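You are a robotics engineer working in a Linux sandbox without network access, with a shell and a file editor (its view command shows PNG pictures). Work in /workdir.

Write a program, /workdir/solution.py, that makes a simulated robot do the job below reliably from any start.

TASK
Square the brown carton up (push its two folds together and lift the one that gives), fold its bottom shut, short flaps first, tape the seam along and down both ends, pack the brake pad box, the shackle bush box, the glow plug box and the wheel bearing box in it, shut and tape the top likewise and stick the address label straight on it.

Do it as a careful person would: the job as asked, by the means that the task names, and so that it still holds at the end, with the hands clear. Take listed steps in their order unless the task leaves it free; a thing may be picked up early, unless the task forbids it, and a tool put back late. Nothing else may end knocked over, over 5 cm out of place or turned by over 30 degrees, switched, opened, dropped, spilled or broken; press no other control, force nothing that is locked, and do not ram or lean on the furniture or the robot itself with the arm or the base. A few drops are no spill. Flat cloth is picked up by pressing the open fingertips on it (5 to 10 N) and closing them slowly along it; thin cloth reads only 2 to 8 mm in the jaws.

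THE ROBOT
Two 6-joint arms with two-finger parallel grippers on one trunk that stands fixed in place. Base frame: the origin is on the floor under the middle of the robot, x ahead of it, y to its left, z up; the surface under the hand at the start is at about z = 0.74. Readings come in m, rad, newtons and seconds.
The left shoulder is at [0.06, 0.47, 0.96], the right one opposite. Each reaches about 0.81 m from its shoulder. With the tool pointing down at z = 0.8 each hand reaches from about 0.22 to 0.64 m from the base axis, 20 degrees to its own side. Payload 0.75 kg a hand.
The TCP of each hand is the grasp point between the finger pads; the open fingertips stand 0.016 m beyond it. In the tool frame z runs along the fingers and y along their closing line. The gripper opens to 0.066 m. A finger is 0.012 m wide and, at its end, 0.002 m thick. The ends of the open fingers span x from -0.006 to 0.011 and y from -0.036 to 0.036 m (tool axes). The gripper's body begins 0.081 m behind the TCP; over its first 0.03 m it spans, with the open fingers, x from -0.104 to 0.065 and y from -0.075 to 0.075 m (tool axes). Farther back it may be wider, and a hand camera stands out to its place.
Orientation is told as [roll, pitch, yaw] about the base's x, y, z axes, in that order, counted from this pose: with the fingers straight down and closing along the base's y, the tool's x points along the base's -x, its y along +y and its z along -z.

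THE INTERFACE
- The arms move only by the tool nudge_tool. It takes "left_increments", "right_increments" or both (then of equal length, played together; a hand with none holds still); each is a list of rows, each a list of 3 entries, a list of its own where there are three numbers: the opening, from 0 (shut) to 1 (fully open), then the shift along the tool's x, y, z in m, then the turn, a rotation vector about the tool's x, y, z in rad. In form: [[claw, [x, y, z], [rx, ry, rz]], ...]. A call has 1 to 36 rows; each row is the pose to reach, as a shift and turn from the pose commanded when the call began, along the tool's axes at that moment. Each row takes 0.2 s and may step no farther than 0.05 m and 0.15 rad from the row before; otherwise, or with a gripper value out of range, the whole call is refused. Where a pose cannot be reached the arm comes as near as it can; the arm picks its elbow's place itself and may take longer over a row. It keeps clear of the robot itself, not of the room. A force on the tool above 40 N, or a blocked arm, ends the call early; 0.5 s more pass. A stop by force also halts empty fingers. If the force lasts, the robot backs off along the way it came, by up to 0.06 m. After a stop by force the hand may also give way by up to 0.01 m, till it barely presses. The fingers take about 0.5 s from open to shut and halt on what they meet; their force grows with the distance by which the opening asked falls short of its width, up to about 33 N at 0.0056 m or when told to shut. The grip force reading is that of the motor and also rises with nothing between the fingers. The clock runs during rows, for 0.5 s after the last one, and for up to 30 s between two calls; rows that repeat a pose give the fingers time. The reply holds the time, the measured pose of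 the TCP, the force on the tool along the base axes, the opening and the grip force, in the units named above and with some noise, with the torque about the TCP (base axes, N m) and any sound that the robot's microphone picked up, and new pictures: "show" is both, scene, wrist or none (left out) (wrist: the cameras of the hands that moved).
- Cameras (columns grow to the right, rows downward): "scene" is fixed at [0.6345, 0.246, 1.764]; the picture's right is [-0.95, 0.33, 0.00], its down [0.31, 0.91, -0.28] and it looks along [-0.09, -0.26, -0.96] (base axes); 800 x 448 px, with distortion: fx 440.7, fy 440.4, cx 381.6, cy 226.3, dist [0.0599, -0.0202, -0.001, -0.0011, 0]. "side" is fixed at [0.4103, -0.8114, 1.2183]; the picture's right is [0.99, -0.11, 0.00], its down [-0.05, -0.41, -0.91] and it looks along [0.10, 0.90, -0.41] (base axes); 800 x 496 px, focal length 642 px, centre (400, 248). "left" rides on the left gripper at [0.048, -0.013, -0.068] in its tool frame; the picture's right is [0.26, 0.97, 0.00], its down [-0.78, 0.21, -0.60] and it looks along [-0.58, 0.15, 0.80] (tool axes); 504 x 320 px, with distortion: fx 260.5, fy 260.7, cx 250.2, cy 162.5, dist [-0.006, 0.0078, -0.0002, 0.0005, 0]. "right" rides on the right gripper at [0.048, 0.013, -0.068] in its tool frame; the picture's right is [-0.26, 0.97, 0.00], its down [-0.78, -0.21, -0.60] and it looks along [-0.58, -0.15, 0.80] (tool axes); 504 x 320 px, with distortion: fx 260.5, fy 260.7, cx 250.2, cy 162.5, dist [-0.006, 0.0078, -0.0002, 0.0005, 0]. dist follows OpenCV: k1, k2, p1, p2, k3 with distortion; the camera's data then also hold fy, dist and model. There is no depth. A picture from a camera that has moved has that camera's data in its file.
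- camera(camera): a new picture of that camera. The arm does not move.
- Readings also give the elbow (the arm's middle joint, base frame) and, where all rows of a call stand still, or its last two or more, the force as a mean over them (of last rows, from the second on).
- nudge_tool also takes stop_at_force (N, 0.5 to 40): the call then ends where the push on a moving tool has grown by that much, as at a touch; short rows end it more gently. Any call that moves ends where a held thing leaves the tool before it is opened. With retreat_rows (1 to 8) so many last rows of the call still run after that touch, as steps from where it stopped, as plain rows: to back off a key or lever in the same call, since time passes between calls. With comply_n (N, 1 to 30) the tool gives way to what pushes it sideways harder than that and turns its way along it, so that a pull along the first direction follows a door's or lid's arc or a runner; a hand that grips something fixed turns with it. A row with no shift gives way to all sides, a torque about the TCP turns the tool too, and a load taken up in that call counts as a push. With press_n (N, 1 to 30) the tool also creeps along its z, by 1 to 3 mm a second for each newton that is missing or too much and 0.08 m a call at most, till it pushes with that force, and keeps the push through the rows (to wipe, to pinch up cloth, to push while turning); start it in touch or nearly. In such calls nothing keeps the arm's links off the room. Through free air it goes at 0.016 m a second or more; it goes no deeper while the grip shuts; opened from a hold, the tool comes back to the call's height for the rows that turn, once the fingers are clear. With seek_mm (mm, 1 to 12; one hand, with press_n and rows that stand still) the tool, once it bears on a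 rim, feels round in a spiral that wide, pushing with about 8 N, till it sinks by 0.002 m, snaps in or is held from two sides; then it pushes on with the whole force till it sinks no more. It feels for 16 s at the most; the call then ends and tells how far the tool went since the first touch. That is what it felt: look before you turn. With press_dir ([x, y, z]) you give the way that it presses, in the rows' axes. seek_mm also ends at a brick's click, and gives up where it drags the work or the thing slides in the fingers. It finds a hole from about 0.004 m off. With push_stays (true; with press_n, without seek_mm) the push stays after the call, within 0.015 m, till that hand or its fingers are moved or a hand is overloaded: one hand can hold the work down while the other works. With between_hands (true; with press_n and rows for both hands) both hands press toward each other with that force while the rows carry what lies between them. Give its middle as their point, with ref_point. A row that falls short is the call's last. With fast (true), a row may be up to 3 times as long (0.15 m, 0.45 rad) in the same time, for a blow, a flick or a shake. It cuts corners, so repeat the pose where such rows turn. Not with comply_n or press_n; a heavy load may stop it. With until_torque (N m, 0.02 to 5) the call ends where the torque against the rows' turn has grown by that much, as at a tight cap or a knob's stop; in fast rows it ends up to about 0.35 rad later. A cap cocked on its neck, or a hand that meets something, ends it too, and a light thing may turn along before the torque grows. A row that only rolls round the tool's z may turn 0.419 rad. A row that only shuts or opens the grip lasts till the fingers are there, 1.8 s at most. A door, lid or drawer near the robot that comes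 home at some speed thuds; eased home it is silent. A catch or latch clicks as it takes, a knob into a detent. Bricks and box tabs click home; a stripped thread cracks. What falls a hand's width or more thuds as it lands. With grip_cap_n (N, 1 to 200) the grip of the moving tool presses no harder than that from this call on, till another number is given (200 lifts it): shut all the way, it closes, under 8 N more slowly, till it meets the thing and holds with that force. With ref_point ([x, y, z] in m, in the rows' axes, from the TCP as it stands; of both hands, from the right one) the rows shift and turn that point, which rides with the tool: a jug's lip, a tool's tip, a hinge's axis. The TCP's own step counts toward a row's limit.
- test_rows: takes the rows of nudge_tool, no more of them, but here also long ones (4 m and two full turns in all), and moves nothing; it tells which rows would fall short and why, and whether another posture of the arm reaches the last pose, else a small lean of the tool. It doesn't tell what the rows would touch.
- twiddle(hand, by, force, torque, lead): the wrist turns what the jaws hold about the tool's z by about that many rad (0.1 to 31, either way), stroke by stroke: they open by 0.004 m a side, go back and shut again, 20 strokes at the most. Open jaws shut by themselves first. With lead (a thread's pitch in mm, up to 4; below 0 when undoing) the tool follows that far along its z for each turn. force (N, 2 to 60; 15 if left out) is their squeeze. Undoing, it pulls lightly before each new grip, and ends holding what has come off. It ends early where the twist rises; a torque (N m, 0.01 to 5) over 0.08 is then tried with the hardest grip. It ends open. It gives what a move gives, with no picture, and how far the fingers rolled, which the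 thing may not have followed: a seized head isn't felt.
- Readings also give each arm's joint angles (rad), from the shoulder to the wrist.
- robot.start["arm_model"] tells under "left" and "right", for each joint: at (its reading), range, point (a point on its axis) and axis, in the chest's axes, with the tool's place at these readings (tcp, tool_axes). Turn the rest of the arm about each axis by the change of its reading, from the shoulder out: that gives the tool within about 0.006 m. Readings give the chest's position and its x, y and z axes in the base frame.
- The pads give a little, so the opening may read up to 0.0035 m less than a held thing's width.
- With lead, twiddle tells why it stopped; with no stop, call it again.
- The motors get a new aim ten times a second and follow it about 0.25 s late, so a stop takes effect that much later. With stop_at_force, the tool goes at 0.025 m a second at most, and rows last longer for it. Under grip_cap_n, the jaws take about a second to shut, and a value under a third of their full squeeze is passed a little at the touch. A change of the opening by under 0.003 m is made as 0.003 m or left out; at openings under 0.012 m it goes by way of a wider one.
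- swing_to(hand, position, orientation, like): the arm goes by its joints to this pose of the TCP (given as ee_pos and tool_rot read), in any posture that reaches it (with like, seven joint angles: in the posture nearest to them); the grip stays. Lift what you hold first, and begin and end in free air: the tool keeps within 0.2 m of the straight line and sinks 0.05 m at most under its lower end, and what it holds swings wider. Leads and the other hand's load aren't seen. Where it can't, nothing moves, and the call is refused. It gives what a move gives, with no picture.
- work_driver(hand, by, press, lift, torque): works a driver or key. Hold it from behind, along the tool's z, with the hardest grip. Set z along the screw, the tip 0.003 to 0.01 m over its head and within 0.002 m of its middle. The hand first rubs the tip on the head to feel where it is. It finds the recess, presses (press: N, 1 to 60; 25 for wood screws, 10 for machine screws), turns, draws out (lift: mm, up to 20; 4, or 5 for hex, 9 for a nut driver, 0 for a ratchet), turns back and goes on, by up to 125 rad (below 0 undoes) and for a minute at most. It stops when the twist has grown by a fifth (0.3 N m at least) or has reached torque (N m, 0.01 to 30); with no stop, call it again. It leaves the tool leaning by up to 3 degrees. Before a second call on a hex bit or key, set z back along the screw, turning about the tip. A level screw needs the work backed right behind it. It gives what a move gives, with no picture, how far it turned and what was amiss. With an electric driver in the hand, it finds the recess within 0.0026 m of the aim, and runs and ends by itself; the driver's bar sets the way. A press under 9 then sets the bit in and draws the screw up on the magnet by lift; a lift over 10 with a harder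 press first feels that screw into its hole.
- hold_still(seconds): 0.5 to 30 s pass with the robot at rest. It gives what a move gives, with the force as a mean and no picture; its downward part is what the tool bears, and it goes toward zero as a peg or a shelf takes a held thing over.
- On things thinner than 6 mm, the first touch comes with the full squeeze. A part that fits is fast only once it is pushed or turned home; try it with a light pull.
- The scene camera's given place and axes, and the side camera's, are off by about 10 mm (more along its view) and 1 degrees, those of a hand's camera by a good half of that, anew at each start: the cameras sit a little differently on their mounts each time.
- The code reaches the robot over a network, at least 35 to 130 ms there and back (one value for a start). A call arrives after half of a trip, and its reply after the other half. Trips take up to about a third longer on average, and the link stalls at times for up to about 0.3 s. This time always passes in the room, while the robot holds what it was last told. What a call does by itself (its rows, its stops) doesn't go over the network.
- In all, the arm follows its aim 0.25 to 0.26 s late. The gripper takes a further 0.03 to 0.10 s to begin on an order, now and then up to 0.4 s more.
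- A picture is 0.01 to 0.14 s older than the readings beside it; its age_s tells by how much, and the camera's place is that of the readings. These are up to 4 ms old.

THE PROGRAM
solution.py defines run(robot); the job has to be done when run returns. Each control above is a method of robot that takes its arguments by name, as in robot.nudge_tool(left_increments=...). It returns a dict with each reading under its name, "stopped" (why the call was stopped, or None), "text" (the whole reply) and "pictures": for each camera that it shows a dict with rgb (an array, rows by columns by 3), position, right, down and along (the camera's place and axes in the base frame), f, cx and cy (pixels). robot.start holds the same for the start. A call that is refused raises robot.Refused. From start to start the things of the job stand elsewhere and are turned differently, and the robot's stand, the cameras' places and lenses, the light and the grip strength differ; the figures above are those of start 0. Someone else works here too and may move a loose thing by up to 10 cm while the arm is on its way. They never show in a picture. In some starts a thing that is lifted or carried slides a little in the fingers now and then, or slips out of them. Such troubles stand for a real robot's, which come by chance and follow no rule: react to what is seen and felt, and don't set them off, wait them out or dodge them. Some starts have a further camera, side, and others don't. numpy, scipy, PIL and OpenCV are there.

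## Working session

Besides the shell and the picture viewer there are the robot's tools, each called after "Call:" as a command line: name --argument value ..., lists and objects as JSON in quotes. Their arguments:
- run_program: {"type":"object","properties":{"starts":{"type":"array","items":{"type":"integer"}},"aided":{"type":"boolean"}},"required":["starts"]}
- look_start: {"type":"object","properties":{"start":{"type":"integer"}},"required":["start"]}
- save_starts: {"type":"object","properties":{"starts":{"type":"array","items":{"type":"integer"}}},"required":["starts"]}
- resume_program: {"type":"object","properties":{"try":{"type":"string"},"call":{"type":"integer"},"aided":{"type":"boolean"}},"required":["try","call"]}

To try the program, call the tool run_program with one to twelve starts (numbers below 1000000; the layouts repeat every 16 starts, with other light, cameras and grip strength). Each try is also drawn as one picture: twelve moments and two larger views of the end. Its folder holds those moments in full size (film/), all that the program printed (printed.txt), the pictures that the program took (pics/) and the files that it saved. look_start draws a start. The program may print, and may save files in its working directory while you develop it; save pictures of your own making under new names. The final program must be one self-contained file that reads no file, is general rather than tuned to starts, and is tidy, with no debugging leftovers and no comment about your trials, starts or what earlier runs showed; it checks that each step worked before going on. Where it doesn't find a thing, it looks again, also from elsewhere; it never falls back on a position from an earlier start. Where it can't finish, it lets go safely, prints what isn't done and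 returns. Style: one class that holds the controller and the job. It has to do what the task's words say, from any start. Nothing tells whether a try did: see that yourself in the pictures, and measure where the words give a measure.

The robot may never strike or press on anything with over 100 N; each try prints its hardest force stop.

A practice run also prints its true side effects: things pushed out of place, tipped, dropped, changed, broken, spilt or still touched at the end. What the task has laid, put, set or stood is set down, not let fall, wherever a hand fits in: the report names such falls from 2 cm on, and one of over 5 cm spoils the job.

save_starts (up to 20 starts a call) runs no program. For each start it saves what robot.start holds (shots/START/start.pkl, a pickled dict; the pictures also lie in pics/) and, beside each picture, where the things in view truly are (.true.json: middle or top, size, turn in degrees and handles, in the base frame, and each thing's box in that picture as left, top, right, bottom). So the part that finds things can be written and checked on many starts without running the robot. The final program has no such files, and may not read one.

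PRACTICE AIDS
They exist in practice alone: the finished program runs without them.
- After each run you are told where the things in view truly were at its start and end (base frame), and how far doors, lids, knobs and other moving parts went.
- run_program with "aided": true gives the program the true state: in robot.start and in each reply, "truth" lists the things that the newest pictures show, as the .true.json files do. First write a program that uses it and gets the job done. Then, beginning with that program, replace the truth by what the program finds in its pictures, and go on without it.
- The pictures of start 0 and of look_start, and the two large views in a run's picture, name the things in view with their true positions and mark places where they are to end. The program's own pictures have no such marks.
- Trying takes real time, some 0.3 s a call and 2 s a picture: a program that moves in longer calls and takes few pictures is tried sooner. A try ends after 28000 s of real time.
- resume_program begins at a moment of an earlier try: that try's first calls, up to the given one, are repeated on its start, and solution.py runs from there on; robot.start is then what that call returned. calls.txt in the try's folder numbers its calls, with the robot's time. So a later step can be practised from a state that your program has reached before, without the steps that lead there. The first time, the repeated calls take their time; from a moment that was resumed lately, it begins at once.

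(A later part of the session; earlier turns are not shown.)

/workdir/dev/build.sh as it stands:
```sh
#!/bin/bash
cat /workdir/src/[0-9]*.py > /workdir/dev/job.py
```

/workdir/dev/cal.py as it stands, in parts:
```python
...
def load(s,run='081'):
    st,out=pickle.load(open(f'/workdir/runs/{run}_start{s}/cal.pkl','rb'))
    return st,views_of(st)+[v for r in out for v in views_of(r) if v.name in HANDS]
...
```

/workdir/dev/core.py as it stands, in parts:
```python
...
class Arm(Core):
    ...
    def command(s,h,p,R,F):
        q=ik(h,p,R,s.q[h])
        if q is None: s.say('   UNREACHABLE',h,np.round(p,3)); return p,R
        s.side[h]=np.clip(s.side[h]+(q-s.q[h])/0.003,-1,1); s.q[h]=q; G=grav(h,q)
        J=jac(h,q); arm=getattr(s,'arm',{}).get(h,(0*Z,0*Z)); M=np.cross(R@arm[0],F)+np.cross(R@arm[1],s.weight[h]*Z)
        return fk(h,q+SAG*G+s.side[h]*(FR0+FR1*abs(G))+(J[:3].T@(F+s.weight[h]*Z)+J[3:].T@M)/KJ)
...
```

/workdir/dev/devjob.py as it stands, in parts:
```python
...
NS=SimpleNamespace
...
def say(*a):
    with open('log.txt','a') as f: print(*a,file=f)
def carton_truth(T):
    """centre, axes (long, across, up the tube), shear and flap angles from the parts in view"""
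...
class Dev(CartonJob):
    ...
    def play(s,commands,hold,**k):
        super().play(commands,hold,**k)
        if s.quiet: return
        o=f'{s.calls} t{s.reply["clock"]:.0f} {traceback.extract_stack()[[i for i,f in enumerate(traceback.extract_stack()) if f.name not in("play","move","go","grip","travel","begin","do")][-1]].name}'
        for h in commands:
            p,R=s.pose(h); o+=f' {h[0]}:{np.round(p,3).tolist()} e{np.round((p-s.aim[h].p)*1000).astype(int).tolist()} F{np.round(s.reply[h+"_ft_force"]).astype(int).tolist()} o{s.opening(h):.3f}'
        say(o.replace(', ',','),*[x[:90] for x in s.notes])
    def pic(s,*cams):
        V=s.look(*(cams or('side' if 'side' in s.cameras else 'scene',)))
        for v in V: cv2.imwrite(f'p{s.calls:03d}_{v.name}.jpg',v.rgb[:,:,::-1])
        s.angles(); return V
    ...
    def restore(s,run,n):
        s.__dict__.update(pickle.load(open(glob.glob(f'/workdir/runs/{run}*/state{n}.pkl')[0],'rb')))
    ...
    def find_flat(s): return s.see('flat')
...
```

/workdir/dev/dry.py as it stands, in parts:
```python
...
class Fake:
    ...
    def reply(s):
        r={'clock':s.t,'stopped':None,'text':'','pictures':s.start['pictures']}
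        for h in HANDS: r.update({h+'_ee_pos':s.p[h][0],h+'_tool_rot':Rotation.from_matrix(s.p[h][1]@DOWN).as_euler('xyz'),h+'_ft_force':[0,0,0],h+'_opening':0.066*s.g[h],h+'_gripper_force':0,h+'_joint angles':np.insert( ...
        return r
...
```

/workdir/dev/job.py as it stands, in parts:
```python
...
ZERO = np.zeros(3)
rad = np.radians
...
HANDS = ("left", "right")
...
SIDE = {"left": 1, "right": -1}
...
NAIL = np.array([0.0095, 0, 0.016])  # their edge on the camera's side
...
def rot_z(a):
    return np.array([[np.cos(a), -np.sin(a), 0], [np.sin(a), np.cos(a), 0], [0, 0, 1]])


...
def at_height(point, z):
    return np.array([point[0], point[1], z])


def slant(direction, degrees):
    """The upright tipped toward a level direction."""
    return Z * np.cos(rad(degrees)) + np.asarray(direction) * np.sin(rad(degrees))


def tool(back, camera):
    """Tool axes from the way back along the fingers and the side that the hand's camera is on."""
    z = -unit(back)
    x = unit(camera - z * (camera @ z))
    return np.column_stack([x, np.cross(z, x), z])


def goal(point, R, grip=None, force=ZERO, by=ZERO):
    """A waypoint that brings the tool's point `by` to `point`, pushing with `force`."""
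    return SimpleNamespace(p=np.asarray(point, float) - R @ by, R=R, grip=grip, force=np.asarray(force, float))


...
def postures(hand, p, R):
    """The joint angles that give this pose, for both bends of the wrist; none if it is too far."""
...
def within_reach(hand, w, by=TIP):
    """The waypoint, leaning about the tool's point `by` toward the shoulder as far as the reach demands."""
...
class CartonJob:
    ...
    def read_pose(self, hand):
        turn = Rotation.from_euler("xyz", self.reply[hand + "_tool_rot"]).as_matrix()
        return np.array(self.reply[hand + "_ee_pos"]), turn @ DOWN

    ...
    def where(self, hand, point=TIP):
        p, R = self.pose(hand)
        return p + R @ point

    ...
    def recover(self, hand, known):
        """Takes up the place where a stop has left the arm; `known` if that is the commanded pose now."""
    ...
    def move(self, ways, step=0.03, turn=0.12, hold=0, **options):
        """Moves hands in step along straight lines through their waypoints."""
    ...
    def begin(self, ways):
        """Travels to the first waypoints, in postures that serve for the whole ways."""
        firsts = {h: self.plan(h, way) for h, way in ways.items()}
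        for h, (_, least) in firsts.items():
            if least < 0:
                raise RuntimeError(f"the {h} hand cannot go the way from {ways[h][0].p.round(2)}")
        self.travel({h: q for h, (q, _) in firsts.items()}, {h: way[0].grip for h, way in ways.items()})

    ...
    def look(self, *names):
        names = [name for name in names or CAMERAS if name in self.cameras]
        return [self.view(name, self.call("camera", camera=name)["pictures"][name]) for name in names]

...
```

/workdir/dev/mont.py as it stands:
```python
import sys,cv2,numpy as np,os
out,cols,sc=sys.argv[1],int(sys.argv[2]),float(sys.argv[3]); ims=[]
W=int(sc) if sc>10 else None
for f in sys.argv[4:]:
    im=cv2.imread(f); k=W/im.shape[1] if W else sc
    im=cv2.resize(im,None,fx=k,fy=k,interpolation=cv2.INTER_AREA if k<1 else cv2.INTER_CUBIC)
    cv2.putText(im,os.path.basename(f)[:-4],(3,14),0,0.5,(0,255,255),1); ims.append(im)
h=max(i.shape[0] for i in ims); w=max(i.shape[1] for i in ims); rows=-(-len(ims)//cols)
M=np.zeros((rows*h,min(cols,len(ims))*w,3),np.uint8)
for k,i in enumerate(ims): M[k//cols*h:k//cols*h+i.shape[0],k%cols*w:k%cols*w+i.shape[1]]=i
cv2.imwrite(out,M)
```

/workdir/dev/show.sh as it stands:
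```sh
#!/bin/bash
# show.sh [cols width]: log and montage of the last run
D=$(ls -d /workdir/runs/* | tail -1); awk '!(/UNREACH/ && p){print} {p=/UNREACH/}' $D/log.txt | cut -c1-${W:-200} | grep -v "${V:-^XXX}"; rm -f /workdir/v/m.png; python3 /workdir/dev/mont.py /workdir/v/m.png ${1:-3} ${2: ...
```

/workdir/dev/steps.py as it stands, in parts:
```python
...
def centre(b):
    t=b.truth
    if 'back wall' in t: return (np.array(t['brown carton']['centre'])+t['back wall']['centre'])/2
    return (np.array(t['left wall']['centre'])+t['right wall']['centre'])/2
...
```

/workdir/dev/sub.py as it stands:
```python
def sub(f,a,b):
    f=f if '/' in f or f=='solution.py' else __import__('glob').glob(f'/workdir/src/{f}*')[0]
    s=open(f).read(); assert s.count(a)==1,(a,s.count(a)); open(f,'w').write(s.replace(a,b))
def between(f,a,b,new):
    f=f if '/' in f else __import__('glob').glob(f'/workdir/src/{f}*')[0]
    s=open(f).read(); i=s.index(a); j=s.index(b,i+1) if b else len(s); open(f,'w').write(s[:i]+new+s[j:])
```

```bash
cd /workdir; for s in 1 11 4; do echo "--- $s"; grep -v "^  File\|^    [a-z^~]\|^Trace" runs/112_start$s/log.txt | cut -c1-230 | tail -14; done; echo; grep -v "^  File\|^    [a-z^~]" runs/112_start0/log.txt | cut -c1-200 | tail -22
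```

```text
--- 1
calibrated [-0.5 -0.5  0.4  2.4 -2.3 -2.4] [ 0.5 -0.  -0.1 -2.7 -0.3  0.5]
spot [ 0.385 -0.135  0.74 ]
SAVED 38
== 0 square the carton up
     carton [ 0.409 -0.213  0.746] long [ 0.48 -0.88  0.  ] up [ 0.88  0.48 -0.01] shear 2.0 bb=0 rb=-0 res 0.003
44 t79 open_flat l:[0.326,-0.025,0.877] e[2,-2,3] F[0,2,2] o0.000 r:[0.522,-0.387,0.877] e[0,-1,0] F[-5,-2,1] o0.000
45 t80 open_flat l:[0.323,-0.021,0.773] e[-1,1,-1] F[0,-1,1] o0.000 r:[0.52,-0.385,0.776] e[-2,1,0] F[1,0,2] o0.000
46 t82 open_flat l:[0.322,-0.019,0.756] e[-2,4,2] F[0,4,14] o0.000 r:[0.518,-0.386,0.757] e[-4,0,0] F[-8,-1,16] o0.000
47 t83 open_flat l:[0.328,-0.029,0.756] e[-3,4,0] F[-9,19,13] o0.000 r:[0.514,-0.373,0.757] e[-2,2,1] F[8,-5,0] o0.000
!! 48 stopped in row 7 (right hand): the arm was blocked (hand on something outside); the commanded pose is now the measured one stopped in row 7 (right hand): the arm was blocked (hand on something outside); the commanded pose is
^^^^^^^^^^^^^^^^^^^^^
RuntimeError: a move ended early: stopped in row 7 (right hand): the arm was blocked (hand on something outside); the commanded pose is now the measured one

     carton [ 0.403 -0.207  0.746] long [ 0.49 -0.87 -0.01] up [ 0.87  0.49 -0.  ] shear 2.0 lb=0 rb=-0 ft=0 lt=0 rt=-0 res 0.003
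--- 11
calibrated [ 0.1 -0.   0.1  0.2 -1.2 -1.9] [-1.3 -0.3  0.2  3.1  0.9  1. ]
spot [ 0.385 -0.155  0.74 ]
SAVED 38
== 0 square the carton up
     carton [ 0.383 -0.263  0.746] long [-0.51 -0.86  0.  ] up [ 0.86 -0.51 -0.  ] shear 2.0 bb=0 rb=-0 bt=0 rt=-0 res 0.003
44 t82 open_flat l:[0.462,-0.066,0.871] e[2,0,0] F[-8,10,-1] o0.000 r:[0.249,-0.425,0.876] e[-1,0,0] F[3,0,0] o0.000
45 t84 open_flat l:[0.46,-0.065,0.77] e[1,0,-1] F[0,0,2] o0.000 r:[0.247,-0.425,0.778] e[-3,0,1] F[0,0,2] o0.000
!! 46 None right hand out of reach, approached as far as the arm can: row 2 (row 2: the arm would meet the robot's body; short by 0.008 m and 0.0 rad)
v/job.py", line 1081, in square_up
RuntimeError: a move ended early: out of reach

     carton [ 0.382 -0.264  0.746] long [-0.51 -0.86 -0.01] up [ 0.86 -0.51 -0.  ] shear 2.0 bb=0 fb=0 lb=0 rb=-0 lt=0 rt=-0 res 0.003
--- 4
spot [ 0.385 -0.155  0.74 ]
SAVED 38
== 0 square the carton up
     carton [ 0.413 -0.256  0.746] long [ 0.14 -0.99  0.  ] up [ 0.99  0.14 -0.  ] shear 2.0 bb=0 rb=-0 bt=0 rt=-0 res 0.003
44 t76 open_flat l:[0.367,-0.053,0.874] e[-1,-1,-1] F[-6,10,-1] o0.000 r:[0.425,-0.463,0.876] e[-1,0,0] F[0,0,2] o0.000
45 t77 open_flat l:[0.367,-0.053,0.773] e[-2,0,-1] F[1,-2,1] o0.000 r:[0.423,-0.465,0.778] e[-3,-2,1] F[1,1,2] o0.000
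46 t78 open_flat l:[0.365,-0.051,0.755] e[-3,1,0] F[-6,11,16] o0.000 r:[0.421,-0.466,0.756] e[-5,-3,-1] F[-5,0,12] o0.000
!! 47 stopped in row 3 (left hand): the force on the tool passed its limit at 40 N (the readings are from after the stop); the commanded pose is now the measured one stopped in row 3 (left hand): the force on the tool passed its l
^^^^^^^^^^^^^^^^^^^^^^^^^^^^^^^^^^^^^^^^^^^^^^^^^^^^^^^^^^
               for h, down in (("left", 6), ("right", 2))}, step=0.01, hold=1)
               ^^^^^^^^^^^^^^^^^^^^^^^^^^^^^^^^^^^^^^^^^^^^^^^^^^^^^^^^^^^^^^^
RuntimeError: a move ended early: stopped in row 3 (left hand): the force on the tool passed its limit at 40 N (the readings are from after the stop); the commanded pose is now the measured one

     carton [ 0.413 -0.257  0.746] long [ 0.14 -0.99 -0.01] up [ 0.99  0.14 -0.01] shear 2.0 bb=0 lb=0 rb=-0 lt=0 rt=-0 res 0.003

121 t215 let_go r:[0.375,-0.203,0.971] e[0,0,-1] F[-2,0,2] o0.033
122 t216 let_go r:[0.377,-0.203,1.022] e[2,0,0] F[0,0,-2] o0.033
123 t222 park l:[0.364,0.178,1.079] e[-1,3,-1] F[0,0,0] o0.066 r:[0.365,-0.445,1.08] e[0,0,0] F[5,1,1] o0.066
SAVED 123
== 2 shut and tape the bottom
     carton [ 0.4   -0.131  0.866] long [ 0.96 -0.28  0.  ] up [ 0.  0. -1.] shear 87.4 bb=-1 fb=0 lb=88 res 0.001
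129 t230 fold_pair l:[0.438,-0.0,1.028] e[0,-1,-6] F[-6,5,-2] o0.000 r:[0.361,-0.262,1.033] e[-1,0,-1] F[6,0,1] o0.000
130 t231 fold_pair l:[0.431,-0.02,0.969] e[-1,-1,-10] F[1,1,2] o0.000 r:[0.366,-0.24,0.977] e[-1,3,-2] F[1,-1,3] o0.000
131 t234 fold_pair l:[0.408,-0.093,0.904] e[-2,3,-25] F[0,0,2] o0.000 r:[0.389,-0.167,0.925] e[-1,-1,-4] F[2,1,5] o0.000
     carton [ 0.379 -0.189  0.866] long [ 0.92 -0.38  0.  ] up [ 0. -0. -1.] shear 87.4 bb=2 fb=83 lb=90 rb=89 bt=-2 ft=5 res 0.001
      brake [0.378, 0.154, 0.759] -174 t0 shack [0.668, 0.313, 0.76] -154 t0 glow  [0.472, 0.165, 0.752] -85 t0 wheel [0.551, 0.189, 0.751] 22 t0
133 t236 fold_pair l:[0.423,-0.051,0.984] e[1,1,-8] F[10,-8,0] o0.000 r:[0.377,-0.21,0.992] e[0,0,-1] F[6,3,0] o0.000
135 t244 park l:[0.366,0.176,1.075] e[1,1,-5] F[5,-6,2] o0.066 r:[0.364,-0.446,1.082] e[-1,-1,2] F[-1,1,-2] o0.066
     carton [ 0.379 -0.188  0.867] long [ 0.92 -0.38  0.  ] up [ 0.  0. -1.] shear 87.4 bb=1 fb=41 lb=90 rb=89 res 0.001
Traceback (most recent call last):
RuntimeError: the left hand cannot go the way from [ 0.36 -0.18  1.01]

     carton [ 0.379 -0.188  0.867] long [ 0.92 -0.38  0.  ] up [ 0.  0. -1.] shear 87.4 bb=1 fb=41 lb=90 rb=89 res 0.001
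```

```bash
cd /workdir; grep -v "^  File\|^    [a-z^~]\|brake \[" runs/112_start0/log.txt | cut -c1-170 | sed -n '1,200p' | grep -n "l:\|==\|!!\|calib" | cut -d: -f2- | sed 's/ r:.*//' | head -60; sed -n '129,131p' runs/112_start0/calls.txt | cut -c1-300
```

```text
calibrated [ 0.2 -0.   0.4 -1.7  1.   1.2] [ 1.3  0.1  0.2 -2.3 -0.9  0.4]
== 0 square the carton up
44 t74 open_flat l:[0.433,0.1,0.872] e[-2,0,-2] F[-1,-1,1] o0.000
45 t76 open_flat l:[0.435,0.102,0.772] e[0,2,-3] F[0,-1,1] o0.000
46 t77 open_flat l:[0.433,0.104,0.755] e[-2,4,1] F[-6,6,19] o0.000
47 t78 open_flat l:[0.439,0.091,0.756] e[4,3,0] F[-3,13,11] o0.000
48 t80 open_flat l:[0.436,0.092,0.756] e[2,1,1] F[6,18,0] o0.000
50 t82 open_flat l:[0.436,0.092,0.756] e[2,1,1] F[6,18,0] o0.000
52 t83 open_flat l:[0.436,0.092,0.756] e[2,1,0] F[8,10,3] o0.000
54 t86 open_flat l:[0.436,0.098,0.756] e[2,5,3] F[1,3,6] o0.000
56 t92 open_flat l:[0.446,-0.074,0.914] e[6,6,-3] F[-8,13,1] o0.000
59 t105 open_flat l:[0.453,0.008,0.756] e[13,10,3] F[-7,14,8] o0.000
61 t107 open_flat l:[0.452,0.004,0.756] e[12,7,4] F[-4,7,6] o0.000
63 t109 open_flat l:[0.44,0.038,0.95] e[0,0,-2] F[1,-1,-3] o0.000
65 t118 park l:[0.365,0.176,1.078] e[0,1,-2] F[6,-5,2] o0.066
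77 t139 park l:[0.363,0.177,1.079] e[-2,2,-1] F[2,-1,0] o0.066
== 1 fold the bottom's short flaps
83 t146 fold_pair l:[0.401,0.047,1.028] e[0,0,-2] F[0,-1,2] o0.000
84 t147 fold_pair l:[0.399,0.028,0.973] e[-1,1,-2] F[1,0,3] o0.000
85 t150 fold_pair l:[0.397,-0.053,0.91] e[-1,0,-6] F[0,-2,5] o0.000
87 t152 fold_pair l:[0.399,-0.007,0.985] e[0,0,-3] F[6,-5,0] o0.000
89 t159 park l:[0.366,0.175,1.079] e[1,0,-1] F[0,-1,-2] o0.066
94 t163 crease l:[0.417,-0.017,1.026] e[0,0,-2] F[-6,7,-2] o0.066
95 t166 crease l:[0.417,-0.028,0.901] e[0,-1,5] F[-6,8,2] o0.066
96 t167 crease l:[0.418,-0.032,0.9] e[2,1,3] F[2,-2,5] o0.039
!! 97 stopped in row 3 (left hand): the held thing left the tool; the commanded pose is now the measured one stopped in row 3 (left hand): the held thing left the tool; t
!! 98 stopped in row 2 (left hand): the held thing left the tool; the commanded pose is now the measured one stopped in row 2 (left hand): the held thing left the tool; t
100 t172 crease l:[0.415,-0.018,1.041] e[-1,2,13] F[6,-10,2] o0.059
102 t177 park l:[0.365,0.176,1.079] e[0,1,-1] F[4,-6,2] o0.066
!! 106 stopped in row 3 (right hand): the held thing left the tool; the commanded pose is now the measured one stopped in row 3 (right hand): the held thing left the tool
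!! 107 stopped in row 2 (right hand): the held thing left the tool; the commanded pose is now the measured one stopped in row 2 (right hand): the held thing left the tool
123 t222 park l:[0.364,0.178,1.079] e[-1,3,-1] F[0,0,0] o0.066
== 2 shut and tape the bottom
129 t230 fold_pair l:[0.438,-0.0,1.028] e[0,-1,-6] F[-6,5,-2] o0.000
130 t231 fold_pair l:[0.431,-0.02,0.969] e[-1,-1,-10] F[1,1,2] o0.000
131 t234 fold_pair l:[0.408,-0.093,0.904] e[-2,3,-25] F[0,0,2] o0.000
133 t236 fold_pair l:[0.423,-0.051,0.984] e[1,1,-8] F[10,-8,0] o0.000
135 t244 park l:[0.366,0.176,1.075] e[1,1,-5] F[5,-6,2] o0.066
129 229.5 s nudge_tool
130 230.8 s nudge_tool
131 233.9 s nudge_tool
```

View /workdir/runs/112_start0/film.png

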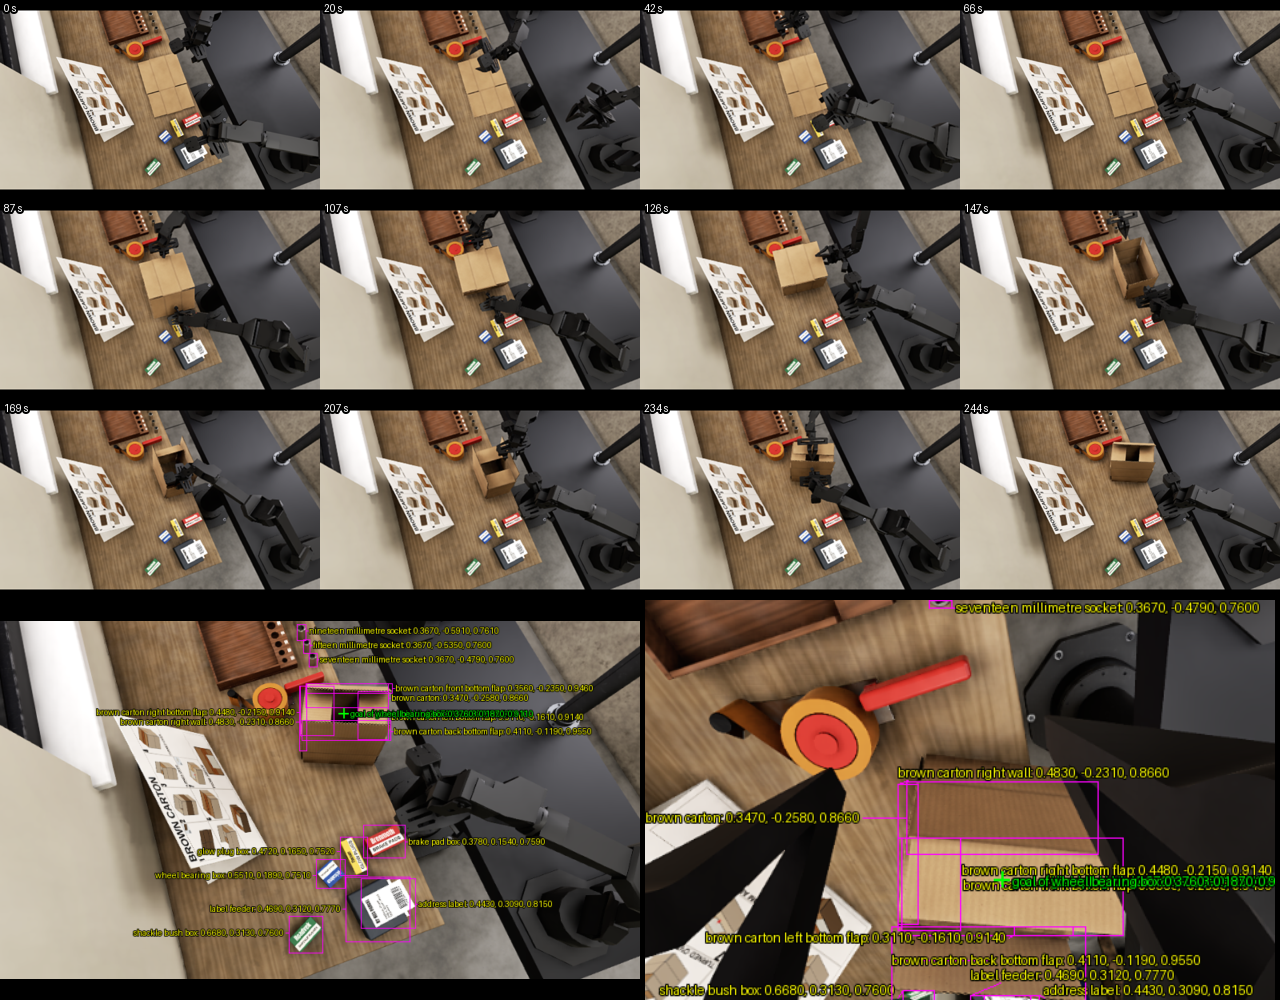

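```bash
cd /workdir; sed -n '6,24p' runs/112_start0/log.txt | grep -v "brake \[" | cut -c1-190; sed -n '122,136p' runs/112_start0/calls.txt | cut -c1-100 | tr '\n' ';'; ls runs/112_start0 | head -30 | tr '\n' ' '
```

```text
44 t74 open_flat l:[0.433,0.1,0.872] e[-2,0,-2] F[-1,-1,1] o0.000 r:[0.413,-0.315,0.876] e[0,-1,-1] F[0,0,2] o0.000
45 t76 open_flat l:[0.435,0.102,0.772] e[0,2,-3] F[0,-1,1] o0.000 r:[0.412,-0.315,0.776] e[-1,-1,0] F[0,0,2] o0.000
46 t77 open_flat l:[0.433,0.104,0.755] e[-2,4,1] F[-6,6,19] o0.000 r:[0.41,-0.315,0.755] e[-3,-1,-1] F[-1,-1,14] o0.000
47 t78 open_flat l:[0.439,0.091,0.756] e[4,3,0] F[-3,13,11] o0.000 r:[0.413,-0.301,0.755] e[-1,2,0] F[-7,-10,7] o0.000
48 t80 open_flat l:[0.436,0.092,0.756] e[2,1,1] F[6,18,0] o0.000 r:[0.414,-0.296,0.781] e[0,1,1] F[-2,-22,-1] o0.000
     carton [ 0.441 -0.106  0.759] long [-0.06 -1.   -0.01] up [ 1.   -0.06 -0.  ] shear 11.8 bb=0 lb=0 rb=-0 lt=-0 rt=-0 res 0.002
50 t82 open_flat l:[0.436,0.092,0.756] e[2,1,1] F[6,18,0] o0.000 r:[0.412,-0.297,0.78] e[-2,2,0] F[5,-19,0] o0.000
     carton [ 0.44  -0.106  0.759] long [-0.06 -1.   -0.01] up [ 1.   -0.06  0.  ] shear 11.7 bb=0 fb=0 lb=0 rb=-0 lt=-0 rt=-0 res 0.002
52 t83 open_flat l:[0.436,0.092,0.756] e[2,1,0] F[8,10,3] o0.000 r:[0.413,-0.296,0.781] e[0,2,0] F[-6,-17,3] o0.000
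     carton [ 0.44  -0.106  0.759] long [-0.06 -1.   -0.01] up [ 1.   -0.06 -0.  ] shear 11.8 bb=0 lb=0 rb=-0 lt=-0 rt=-0 res 0.002
54 t86 open_flat l:[0.436,0.098,0.756] e[2,5,3] F[1,3,6] o0.000 r:[0.416,-0.232,0.876] e[-1,-1,0] F[-6,-7,2] o0.000
     carton [ 0.442 -0.072  0.807] long [-0.06 -1.   -0.02] up [ 1.   -0.06 -0.  ] shear 56.9 bb=0 fb=0 lb=0 rb=-0 lt=-0 rt=-0 res 0.002
56 t92 open_flat l:[0.446,-0.074,0.914] e[6,6,-3] F[-8,13,1] o0.000 r:[0.442,-0.264,0.897] e[2,-6,1] F[3,-3,0] o0.000
     carton [ 0.458 -0.174  0.901] long [-0.02 -0.65 -0.76] up [ 1.   -0.04 -0.  ] shear 135.0 bb=0 fb=0 lb=0 rb=-0 lt=-0 rt=-0 res 0.002
122 215.9 s nudge_tool;123 221.6 s nudge_tool;124 221.8 s camera;125 221.8 s camera;126 221.9 s camera;127 222.0 s camera;128 228.0 s nudge_tool;129 229.5 s nudge_tool;130 230.8 s nudge_tool;131 233.9 s nudge_tool;132 234.0 s camera;133 235.7 s nudge_tool;134 241.3 s nudge_tool;135 243.5 s nudge_tool;136 243.5 s camera;calls.txt film film.png log.txt p049_side.jpg p051_side.jpg p053_side.jpg p055_side.jpg p057_side.jpg p060_side.jpg p062_side.jpg p073_side.jpg p086_side.jpg p099_side.jpg p108_side.jpg p132_side.jpg p140_scene.jpg pics printed.txt rec038_survey.pkl rec042_flat.pkl rec049_peek.pkl rec051_peek.pkl rec053_peek.pkl rec055_peek.pkl rec057_peek.pkl rec060_peek.pkl rec062_peek.pkl rec069_tube.pkl rec073_peek.pkl 
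```

```bash
cd /workdir; cat > dev/t.py <<'E'
import sys; sys.path.insert(0,'/workdir/dev')
from devjob import *
for f in sorted(glob.glob('runs/112_start0/rec*.pkl'))[-7:]:
    d=pickle.load(open(f,'rb')); print(f[-18:],d['views'][0].arms['left'])
print(pickle.load(open('runs/112_start0/state123.pkl','rb'))['posture'])
c=NS(centre=np.array([0.4,-0.131,0.74]),yaw=rad(-16)); out=rot_z(c.yaw)@Y
for lean in (47,40,35,30):
  for pt in ([0.438,0,1.028],[0.431,-0.02,0.969],[0.408,-0.093,0.929]):
    print(lean,[q.round(2) for q in postures('left',np.array(pt),tool(slant(out,lean),-out))])
E
python3 dev/t.py
```

```text
ec093_upturned.pkl [ 0.763  0.235  1.192  0.031  1.693 -0.821]
t0/rec099_peek.pkl [ 1.023  0.895  0.67  -0.218  1.375  1.003]
t0/rec108_peek.pkl [ 0.763  0.227  1.204  0.029  1.696 -0.827]
ec115_upturned.pkl [ 0.763  0.227  1.204  0.029  1.696 -0.827]
ec127_upturned.pkl [ 0.763  0.227  1.204  0.029  1.696 -0.827]
t0/rec132_peek.pkl [0.826 0.976 0.703 0.787 1.111 1.884]
ec139_upturned.pkl [ 0.767  0.241  1.198  0.022  1.695 -0.819]
{'left': array([ 0.769,  0.231,  1.201, -0.   ,  1.709, -0.802]), 'right': array([ 0.082, -0.177,  1.701,  0.   ,  1.617, -1.489])}
47 [array([0.67, 0.67, 0.89, 0.78, 1.3 , 1.86]), array([ 0.67,  0.67,  0.89, -2.36, -1.3 , -1.29])]
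47 [array([0.7 , 0.72, 0.99, 0.81, 1.17, 1.77]), array([ 0.7 ,  0.72,  0.99, -2.33, -1.17, -1.38])]
47 [array([0.83, 0.92, 0.74, 0.77, 1.11, 1.89]), array([ 0.83,  0.92,  0.74, -2.37, -1.11, -1.25])]
40 [array([0.7 , 0.71, 0.75, 0.64, 1.39, 1.97]), array([ 0.7 ,  0.71,  0.75, -2.5 , -1.39, -1.17])]
40 [array([0.73, 0.75, 0.88, 0.66, 1.24, 1.89]), array([ 0.73,  0.75,  0.88, -2.48, -1.24, -1.25])]
40 [array([0.85, 0.99, 0.56, 0.61, 1.23, 2.04]), array([ 0.85,  0.99,  0.56, -2.53, -1.23, -1.1 ])]
35 [array([0.72, 0.76, 0.62, 0.55, 1.48, 2.04]), array([ 0.72,  0.76,  0.62, -2.59, -1.48, -1.1 ])]
35 [array([0.76, 0.78, 0.79, 0.56, 1.31, 1.97]), array([ 0.76,  0.78,  0.79, -2.59, -1.31, -1.17])]
35 [array([0.87, 1.12, 0.26, 0.5 , 1.41, 2.17]), array([ 0.87,  1.12,  0.26, -2.64, -1.41, -0.97])]
30 [array([0.75, 0.85, 0.43, 0.46, 1.61, 2.12]), array([ 0.75,  0.85,  0.43, -2.68, -1.61, -1.03])]
30 [array([0.78, 0.83, 0.67, 0.46, 1.4 , 2.05]), array([ 0.78,  0.83,  0.67, -2.68, -1.4 , -1.09])]
30 []
```

```bash
cd /workdir; ls runs/112_start1/film runs/112_start1/pics | tail -22 | tr '\n' ' '; grep '!!' runs/112_start1/log.txt | cut -c200-900; grep '!!' runs/112_start4/log.txt | cut -c300-900; python3 dev/mont.py v/m.png 2 700 runs/112_start1/p049_scene.jpg runs/112_start4/p048_scene.jpg runs/112_start11/p049_scene.jpg $(ls runs/112_start1/film/* | tail -1)
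```

```text
037_left.json 037_left.png 038_right.json 038_right.png 040_left.json 040_left.png 041_right.json 041_right.png 045_left.json 045_left.png 046_right.json 046_right.png 047_left.json 047_left.png 049_right.json 049_right.png 050_scene.json 050_scene.png 051_side.json 051_side.png 060_scene.json 060_scene.png outside); the commanded pose is now the measured one
se is now the measured one
```

View /workdir/v/m.png

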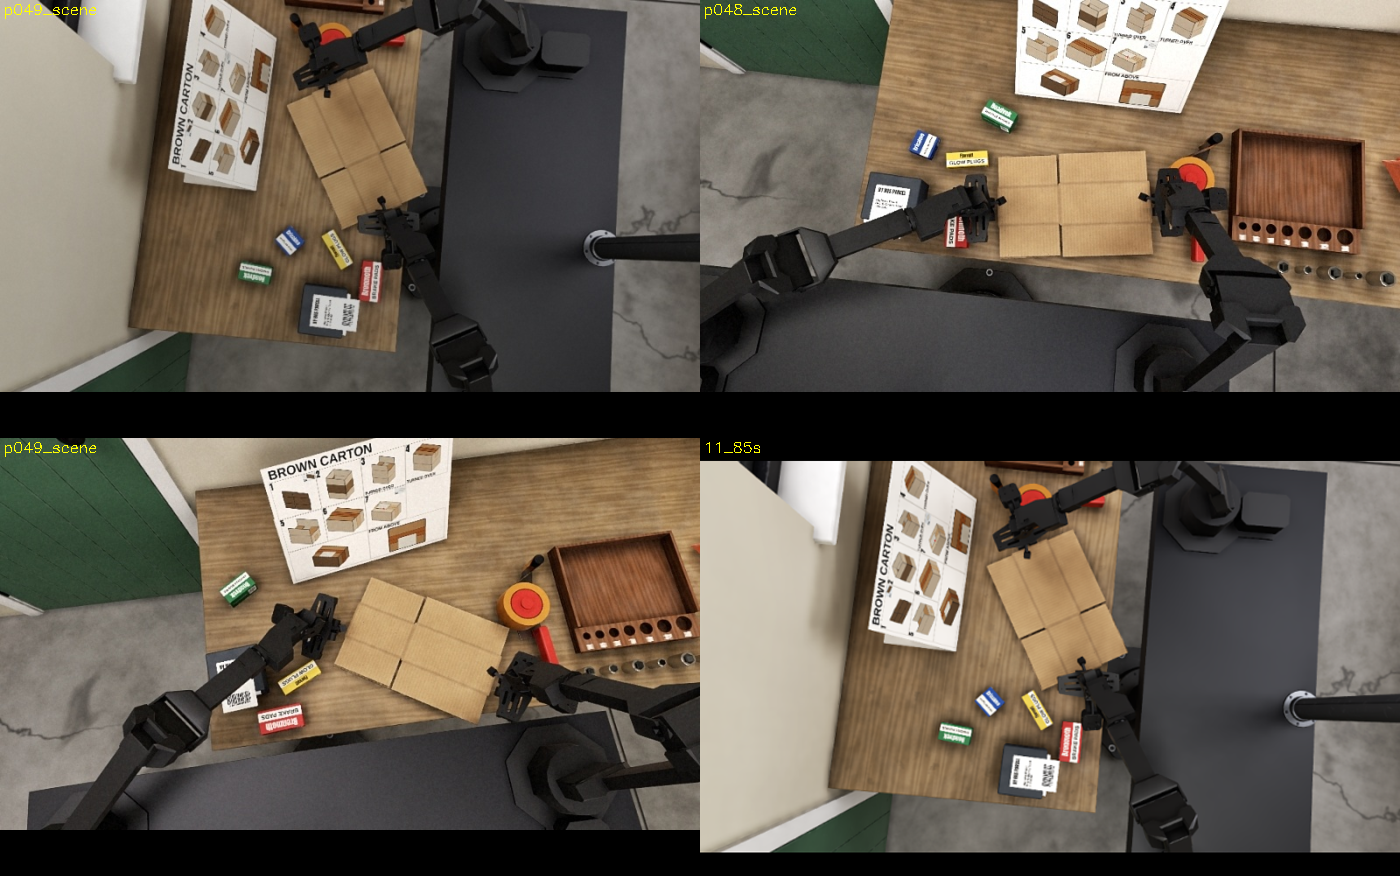

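```bash
cd /workdir; python3 - <<'E'
import sys; sys.path.insert(0,'dev')
from sub import *
sub('40','''                for h in commands:
                    self.recover(h, "measured one" in reply["text"])''','''                for h in HANDS if reply["stopped"] else commands:
                    self.recover(h, "measured one" in reply["text"])''')
E
bash dev/build.sh
cat > solution.py <<'E'
import sys; sys.path.insert(0,'/workdir/dev')
from devjob import *
def run(robot):
    j=Dev(robot); j.restore('112_start1/',38); j.showcams=(); j.quiet=True; self=j
    flat=j.find_flat(); v,u,_=rot_z(flat.yaw).T; leans = {"left": 10, "right": -4}
    def nail(hand, point, lean, force=ZERO, u=u):
        camera = u if hand == "right" else -rot_z(min(np.arctan2(-u[0], u[1]), rad(8))) @ Y
        return within_reach(hand, goal(point, tool(slant(SIDE[hand] * u, lean), camera), 0, force, NAIL), NAIL)
    ends = {h: flat.centre + 0.185 * SIDE[h] * u for h in HANDS}
    beside = {h: ends[h] + 0.01 * SIDE[h] * u for h in HANDS}
    ways = {h: [nail(h, beside[h] + 0.12 * Z, leans[h]), nail(h, beside[h] + 0.02 * Z, leans[h])] for h in HANDS}
    self.begin(ways); self.move(ways)
    self.move({h: [nail(h, beside[h], leans[h], -3 * Z)] for h in HANDS}, step=0.012, hold=1)
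    def rep(tag):
        j.look('scene','side'); c=carton_truth(j.truth); o=tag
        for h in HANDS: o+=f" {h[0]} u{(j.where(h,NAIL)-flat.centre)@u*1000:.0f} z{j.where(h,NAIL)[2]*1000-740:.0f} lead{np.linalg.norm(j.command[h].p-j.read_pose(h)[0])*1000:.0f} Fu{j.reply[h+'_ft_force']@u:.0f} Fz{j.reply[h+'_ft_force'][2]:.0f}"
        say(o,'shear',c.shear,'cz %.3f'%c.centre[2],'tilt %.2f'%c.R[2,0])
    rep('down'); zl,zr=[j.where(h,NAIL)[2] for h in HANDS]
    def push(f,up,down=4):
        j.move({'left':[nail('left',at_height(beside['left'],zl),10,-f*u-down*Z)],'right':[nail('right',at_height(ends['right']+0.01*u,zr+up),-4,f*u)]},step=0.01,hold=2); rep(f'f{f} up{up}')
    try:
        push(3,0.001); push(6,0.001); push(10,0.001); push(10,0.015); push(13,0.015); push(16,0.015);push(16,0.03); push(18,0.03); push(20,0.03); push(22,0.03)
    except RuntimeError: rep('stop')
    j.pic('side','right')
E
```

```text
(no output)
```

Call:
resume_program --try "112_start1" --call 38 --aided true

```text
start 1: the program crashed; ended at 60 s after 0 calls; force stops 0; side effects: none; picture: runs/113_start1/film.png
truly, at the start (base frame, m): brake pad box middle [0.337, 0.139, 0.759], turned -91.0 degrees; brown carton inside top [0.334, -0.169, 0.818], turned -61.0 degrees; shackle bush box middle [0.633, 0.146, 0.76], turned -6.0 degrees; glow plug box middle [0.431, 0.067, 0.752], turned -54.0 degrees; wheel bearing box middle [0.556, 0.057, 0.751], turned 138.0 degrees; address label middle [0.423, 0.222, 0.815], turned -92.0 degrees; label feeder middle [0.449, 0.221, 0.777], turned -92.0 degrees; brown carton back wall middle [0.445, -0.279, 0.751], turned to 178.0 degrees (shut 90.0, open 0.0); brown carton back top flap middle [0.523, -0.237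, 0.751], turned to 0.0 degrees (shut 90.0, open 0.0); brown carton right wall middle [0.462, -0.31, 0.744], turned to 2.0 degrees (shut 90.0, open 0.0); brown carton back bottom flap middle [0.367, -0.322, 0.751], turned to 0.0 degrees (shut 90.0, open 0.0); brown carton right top flap middle [0.536, -0.269, 0.744], turned to -0.0 degrees (shut 90.0, open 0.0); brown carton right bottom flap middle [0.387, -0.351, 0.744], turned to -0.0 degrees (shut 90.0, open 0.0); brown carton left wall middle [0.356, -0.117, 0.748], turned to 2.0 degrees (shut 90.0, open 0.0); brown carton front top flap middle [0.451, -0.105, 0.742], turned to 0.0 degrees (shut 90.0, open 0.0); brown carton front bottom flap middle [0.295, -0.191, 0.742], turned to 0.0 degrees (shut 90.0, open 0.0)
truly, at the end (base frame, m): brake pad box middle [0.337, 0.139, 0.759], turned -91.0 degrees; brown carton inside top [0.334, -0.169, 0.818], turned -61.0 degrees; shackle bush box middle [0.633, 0.146, 0.76], turned -6.0 degrees; glow plug box middle [0.431, 0.067, 0.752], turned -54.0 degrees; wheel bearing box middle [0.556, 0.057, 0.751], turned 138.0 degrees; address label middle [0.423, 0.222, 0.815], turned -92.0 degrees; label feeder middle [0.449, 0.221, 0.777], turned -92.0 degrees; red tape gun middle [0.459, -0.481, 0.769], turned 2.0 degrees; brown carton right bottom flap middle [0.387, -0.351, 0.744], turned to -0.0 degrees (shut 90.0, open 0.0); brown carton back bottom flap middle [0.367, -0.322, 0.751], turned to 0.0 degrees (shut 90.0, open 0.0); brown carton right wall middle [0.462, -0.31, 0.744], turned to 2.0 degrees (shut 90.0, open 0.0); brown carton back wall middle [0.445, -0.279, 0.751], turned to 178.0 degrees (shut 90.0, open 0.0); brown carton right top flap middle [0.536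, -0.269, 0.744], turned to -0.0 degrees (shut 90.0, open 0.0); brown carton left top flap middle [0.43, -0.076, 0.748], turned to 0.0 degrees (shut 90.0, open 0.0); brown carton back top flap middle [0.523, -0.237, 0.751], turned to 0.0 degrees (shut 90.0, open 0.0); brown carton front bottom flap middle [0.295, -0.191, 0.742], turned to 0.0 degrees (shut 90.0, open 0.0)
truly, parts that move: brown carton back wall turns from 90 (shut) to 0 (open) degrees: 178 at the start, 178 to 178 on the way, 178 at the end; brown carton back top flap turns from 90 (shut) to 0 (open) degrees: 0 at the start, 0 to 0 on the way, 0 at the end; brown carton right wall turns from 90 (shut) to 0 (open) degrees: 2 at the start, 2 to 2 on the way, 2 at the end; brown carton back bottom flap turns from 90 (shut) to 0 (open) degrees: 0 at the start, 0 to 0 on the way, 0 at the end; brown carton right top flap turns from 90 (shut) to 0 (open) degrees: -0 at the start, -0 to -0 on the way, -0 at the end; brown carton right bottom flap turns from 90 (shut) to 0 (open) degrees: -0 at the start, -0 to -0 on the way, -0 at the end; brown carton left wall turns from 90 (shut) to 0 (open) degrees: 2 at the start, 2 to 2 on the way, 2 at the end; brown carton front top flap turns from 90 (shut) to 0 (open) degrees: 0 at the start, 0 to 0 on the way, 0 at the end
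Traceback (most recent call last):
  File "solution.py", line 4, in run
    j=Dev(robot); j.restore('112_start1/',38); j.showcams=(); j.quiet=True; self=j
                  ~~~~~~~~~^^^^^^^^^^^^^^^^^^
  File "/workdir/dev/devjob.py", line 58, in restore
    s.__dict__.update(pickle.load(open(glob.glob(f'/workdir/runs/{run}*/state{n}.pkl')[0],'rb')))
                                       ~~~~~~~~~~~~~~~~~~~~~~~~~~~~~~~~~~~~~~~~~~~~~~~^^^
IndexError: list index out of range
```

```bash
cd /workdir; W=170 bash dev/show.sh 2 600
```

```text
awk: fatal: cannot open file `/workdir/runs/113_start1/log.txt' for reading: No such file or directory
[ WARN:0@0.006] global loadsave.cpp:275 findDecoder imread_('/workdir/runs/113_start1/p[0-9]*.jpg'): can't open/read file: check file path/integrity
Traceback (most recent call last):
  File "/workdir/dev/mont.py", line 5, in <module>
    im=cv2.imread(f); k=W/im.shape[1] if W else sc
                          ^^^^^^^^
AttributeError: 'NoneType' object has no attribute 'shape'
```

```bash
cd /workdir; python3 - <<'E'
import sys; sys.path.insert(0,'dev')
from sub import *
sub('dev/devjob.py',"glob.glob(f'/workdir/runs/{run}*/state{n}.pkl')[0]","f'/workdir/runs/{run}/state{n}.pkl'")
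sub('solution.py',"112_start1/","112_start1")
E
ls runs/112_start1/state38.pkl
```

```text
runs/112_start1/state38.pkl
```

Call:
resume_program --try "112_start1" --call 38 --aided true

```text
start 1: the program ran to its end; ended at 88 s after 42 calls; force stops 0; side effects: carton is still touched; carton back is still touched; carton left is still touched; picture: runs/114_start1/film.png
truly, at the start (base frame, m): brake pad box middle [0.337, 0.139, 0.759], turned -91.0 degrees; brown carton inside top [0.334, -0.169, 0.818], turned -61.0 degrees; shackle bush box middle [0.633, 0.146, 0.76], turned -6.0 degrees; glow plug box middle [0.431, 0.067, 0.752], turned -54.0 degrees; wheel bearing box middle [0.556, 0.057, 0.751], turned 138.0 degrees; address label middle [0.423, 0.222, 0.815], turned -92.0 degrees; label feeder middle [0.449, 0.221, 0.777], turned -92.0 degrees; brown carton back wall middle [0.445, -0.279, 0.751], turned to 178.0 degrees (shut 90.0, open 0.0); brown carton back top flap middle [0.523, -0.237, 0.751], turned to 0.0 degrees (shut 90.0, open 0.0); brown carton right wall middle [0.462, -0.31, 0.744], turned to 2.0 degrees (shut 90.0, open 0.0); brown carton back bottom flap middle [0.367, -0.322, 0.751], turned to 0.0 degrees (shut 90.0, open 0.0); brown carton right top flap middle [0.536, -0.269, 0.744], turned to -0.0 degrees (shut 90.0, open 0.0); brown carton right bottom flap middle [0.387, -0.351, 0.744], turned to -0.0 degrees (shut 90.0, open 0.0); brown carton left wall middle [0.356, -0.117, 0.748], turned to 2.0 degrees (shut 90.0, open 0.0); brown carton front top flap middle [0.451, -0.105, 0.742], turned to 0.0 degrees (shut 90.0, open 0.0); brown carton front bottom flap middle [0.295, -0.191, 0.742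], turned to 0.0 degrees (shut 90.0, open 0.0)
truly, at the end (base frame, m): brown carton middle [0.364, -0.132, 0.742], turned -60.0 degrees; brake pad box middle [0.337, 0.139, 0.759], turned -91.0 degrees; brown carton inside top [0.325, -0.154, 0.818], turned -60.0 degrees; shackle bush box middle [0.633, 0.146, 0.76], turned -6.0 degrees; glow plug box middle [0.431, 0.067, 0.752], turned -54.0 degrees; wheel bearing box middle [0.556, 0.057, 0.751], turned 138.0 degrees; address label middle [0.423, 0.222, 0.815], turned -92.0 degrees; brown carton left wall middle [0.345, -0.099, 0.765], turned to 15.1 degrees (shut 90.0, open 0.0); brown carton right wall middle [0.456, -0.291, 0.761], turned to 15.1 degrees (shut 90.0, open 0.0); red tape gun middle [0.459, -0.481, 0.769], turned 2.0 degrees; brown carton left top flap middle [0.419, -0.057, 0.765], turned to 0.0 degrees (shut 90.0, open 0.0); brown carton left bottom flap middle [0.271, -0.141, 0.765], turned to 0.0 degrees (shut 90.0, open 0.0); brown carton right bottom flap middle [0.382, -0.333, 0.761], turned to -0.0 degrees (shut 90.0, open 0.0); brown carton back wall middle [0.436, -0.257, 0.785], turned to 164.9 degrees (shut 90.0, open 0.0); brown carton right top flap middle [0.529, -0.248, 0.761], turned to -0.0 degrees (shut 90.0, open 0.0); brown carton back bottom flap middle [0.359, -0.302, 0.785], turned to 0.0 degrees (shut 90.0, open 0.0)
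truly, parts that move: brown carton back wall turns from 90 (shut) to 0 (open) degrees: 178 at the start, 164.9 to 178 on the way, 164.9 at the end; brown carton back top flap turns from 90 (shut) to 0 (open) degrees: 0 at the start, 0 to 0 on the way, 0 at the end; brown carton right wall turns from 90 (shut) to 0 (open) degrees: 2 at the start, 2 to 15.1 on the way, 15.1 at the end; brown carton back bottom flap turns from 90 (shut) to 0 (open) degrees: 0 at the start, 0 to 0 on the way, 0 at the end; brown carton right top flap turns from 90 (shut) to 0 (open) degrees: -0 at the start, -0 to -0 on the way, -0 at the end; brown carton right bottom flap turns from 90 (shut) to 0 (open) degrees: -0 at the start, -0 to -0 on the way, -0 at the end; brown carton left wall turns from 90 (shut) to 0 (open) degrees: 2 at the start, 2 to 15.1 on the way, 15.1 at the end; brown carton front top flap turns from 90 (shut) to 0 (open) degrees: 0 at the start, 0 to 0 on the way, 0 at the end
```

```bash
cd /workdir; W=170 bash dev/show.sh 2 600
```

```text
     carton [ 0.409 -0.213  0.746] long [ 0.48 -0.88  0.  ] up [ 0.88  0.48 -0.01] shear 2.0 bb=0 rb=-0 res 0.003
down l u198 z2 lead4 Fu8 Fz12 r u-194 z1 lead3 Fu1 Fz17 shear 2.0 cz 0.746 tilt -0.01
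f3 up0.001 l u199 z2 lead11 Fu5 Fz7 r u-174 z1 lead17 Fu-4 Fz-3 shear 2.0 cz 0.746 tilt -0.01
f6 up0.001 l u199 z2 lead16 Fu12 Fz4 r u-173 z1 lead23 Fu-9 Fz-3 shear 2.0 cz 0.746 tilt -0.01
f10 up0.001 l u199 z2 lead21 Fu16 Fz5 r u-173 z1 lead32 Fu-12 Fz-2 shear 2.0 cz 0.747 tilt -0.01
f10 up0.015 l u199 z2 lead21 Fu15 Fz6 r u-173 z15 lead33 Fu-11 Fz-3 shear 2.0 cz 0.754 tilt 0.03
f13 up0.015 l u199 z2 lead26 Fu14 Fz6 r u-173 z16 lead41 Fu-14 Fz-2 shear 2.0 cz 0.754 tilt 0.03
f16 up0.015 l u199 z2 lead30 Fu23 Fz6 r u-172 z16 lead49 Fu-18 Fz-1 shear 2.0 cz 0.754 tilt 0.03
f16 up0.03 l u199 z2 lead30 Fu22 Fz5 r u-171 z31 lead49 Fu-16 Fz-2 shear 2.0 cz 0.762 tilt 0.07
f18 up0.03 l u198 z2 lead33 Fu25 Fz7 r u-171 z33 lead54 Fu-19 Fz-2 shear 2.0 cz 0.763 tilt 0.08
f20 up0.03 l u199 z2 lead36 Fu20 Fz6 r u-171 z33 lead60 Fu-18 Fz-1 shear 14.6 cz 0.763 tilt -0.01
f22 up0.03 l u198 z2 lead39 Fu20 Fz5 r u-168 z35 lead63 Fu-20 Fz1 shear 15.1 cz 0.763 tilt -0.01
     carton [ 0.4   -0.195  0.763] long [ 0.5  -0.87 -0.01] up [ 0.87  0.5  -0.01] shear 15.1 bb=0 lb=0 rb=-0 lt=0 rt=-0 res 0.002
```

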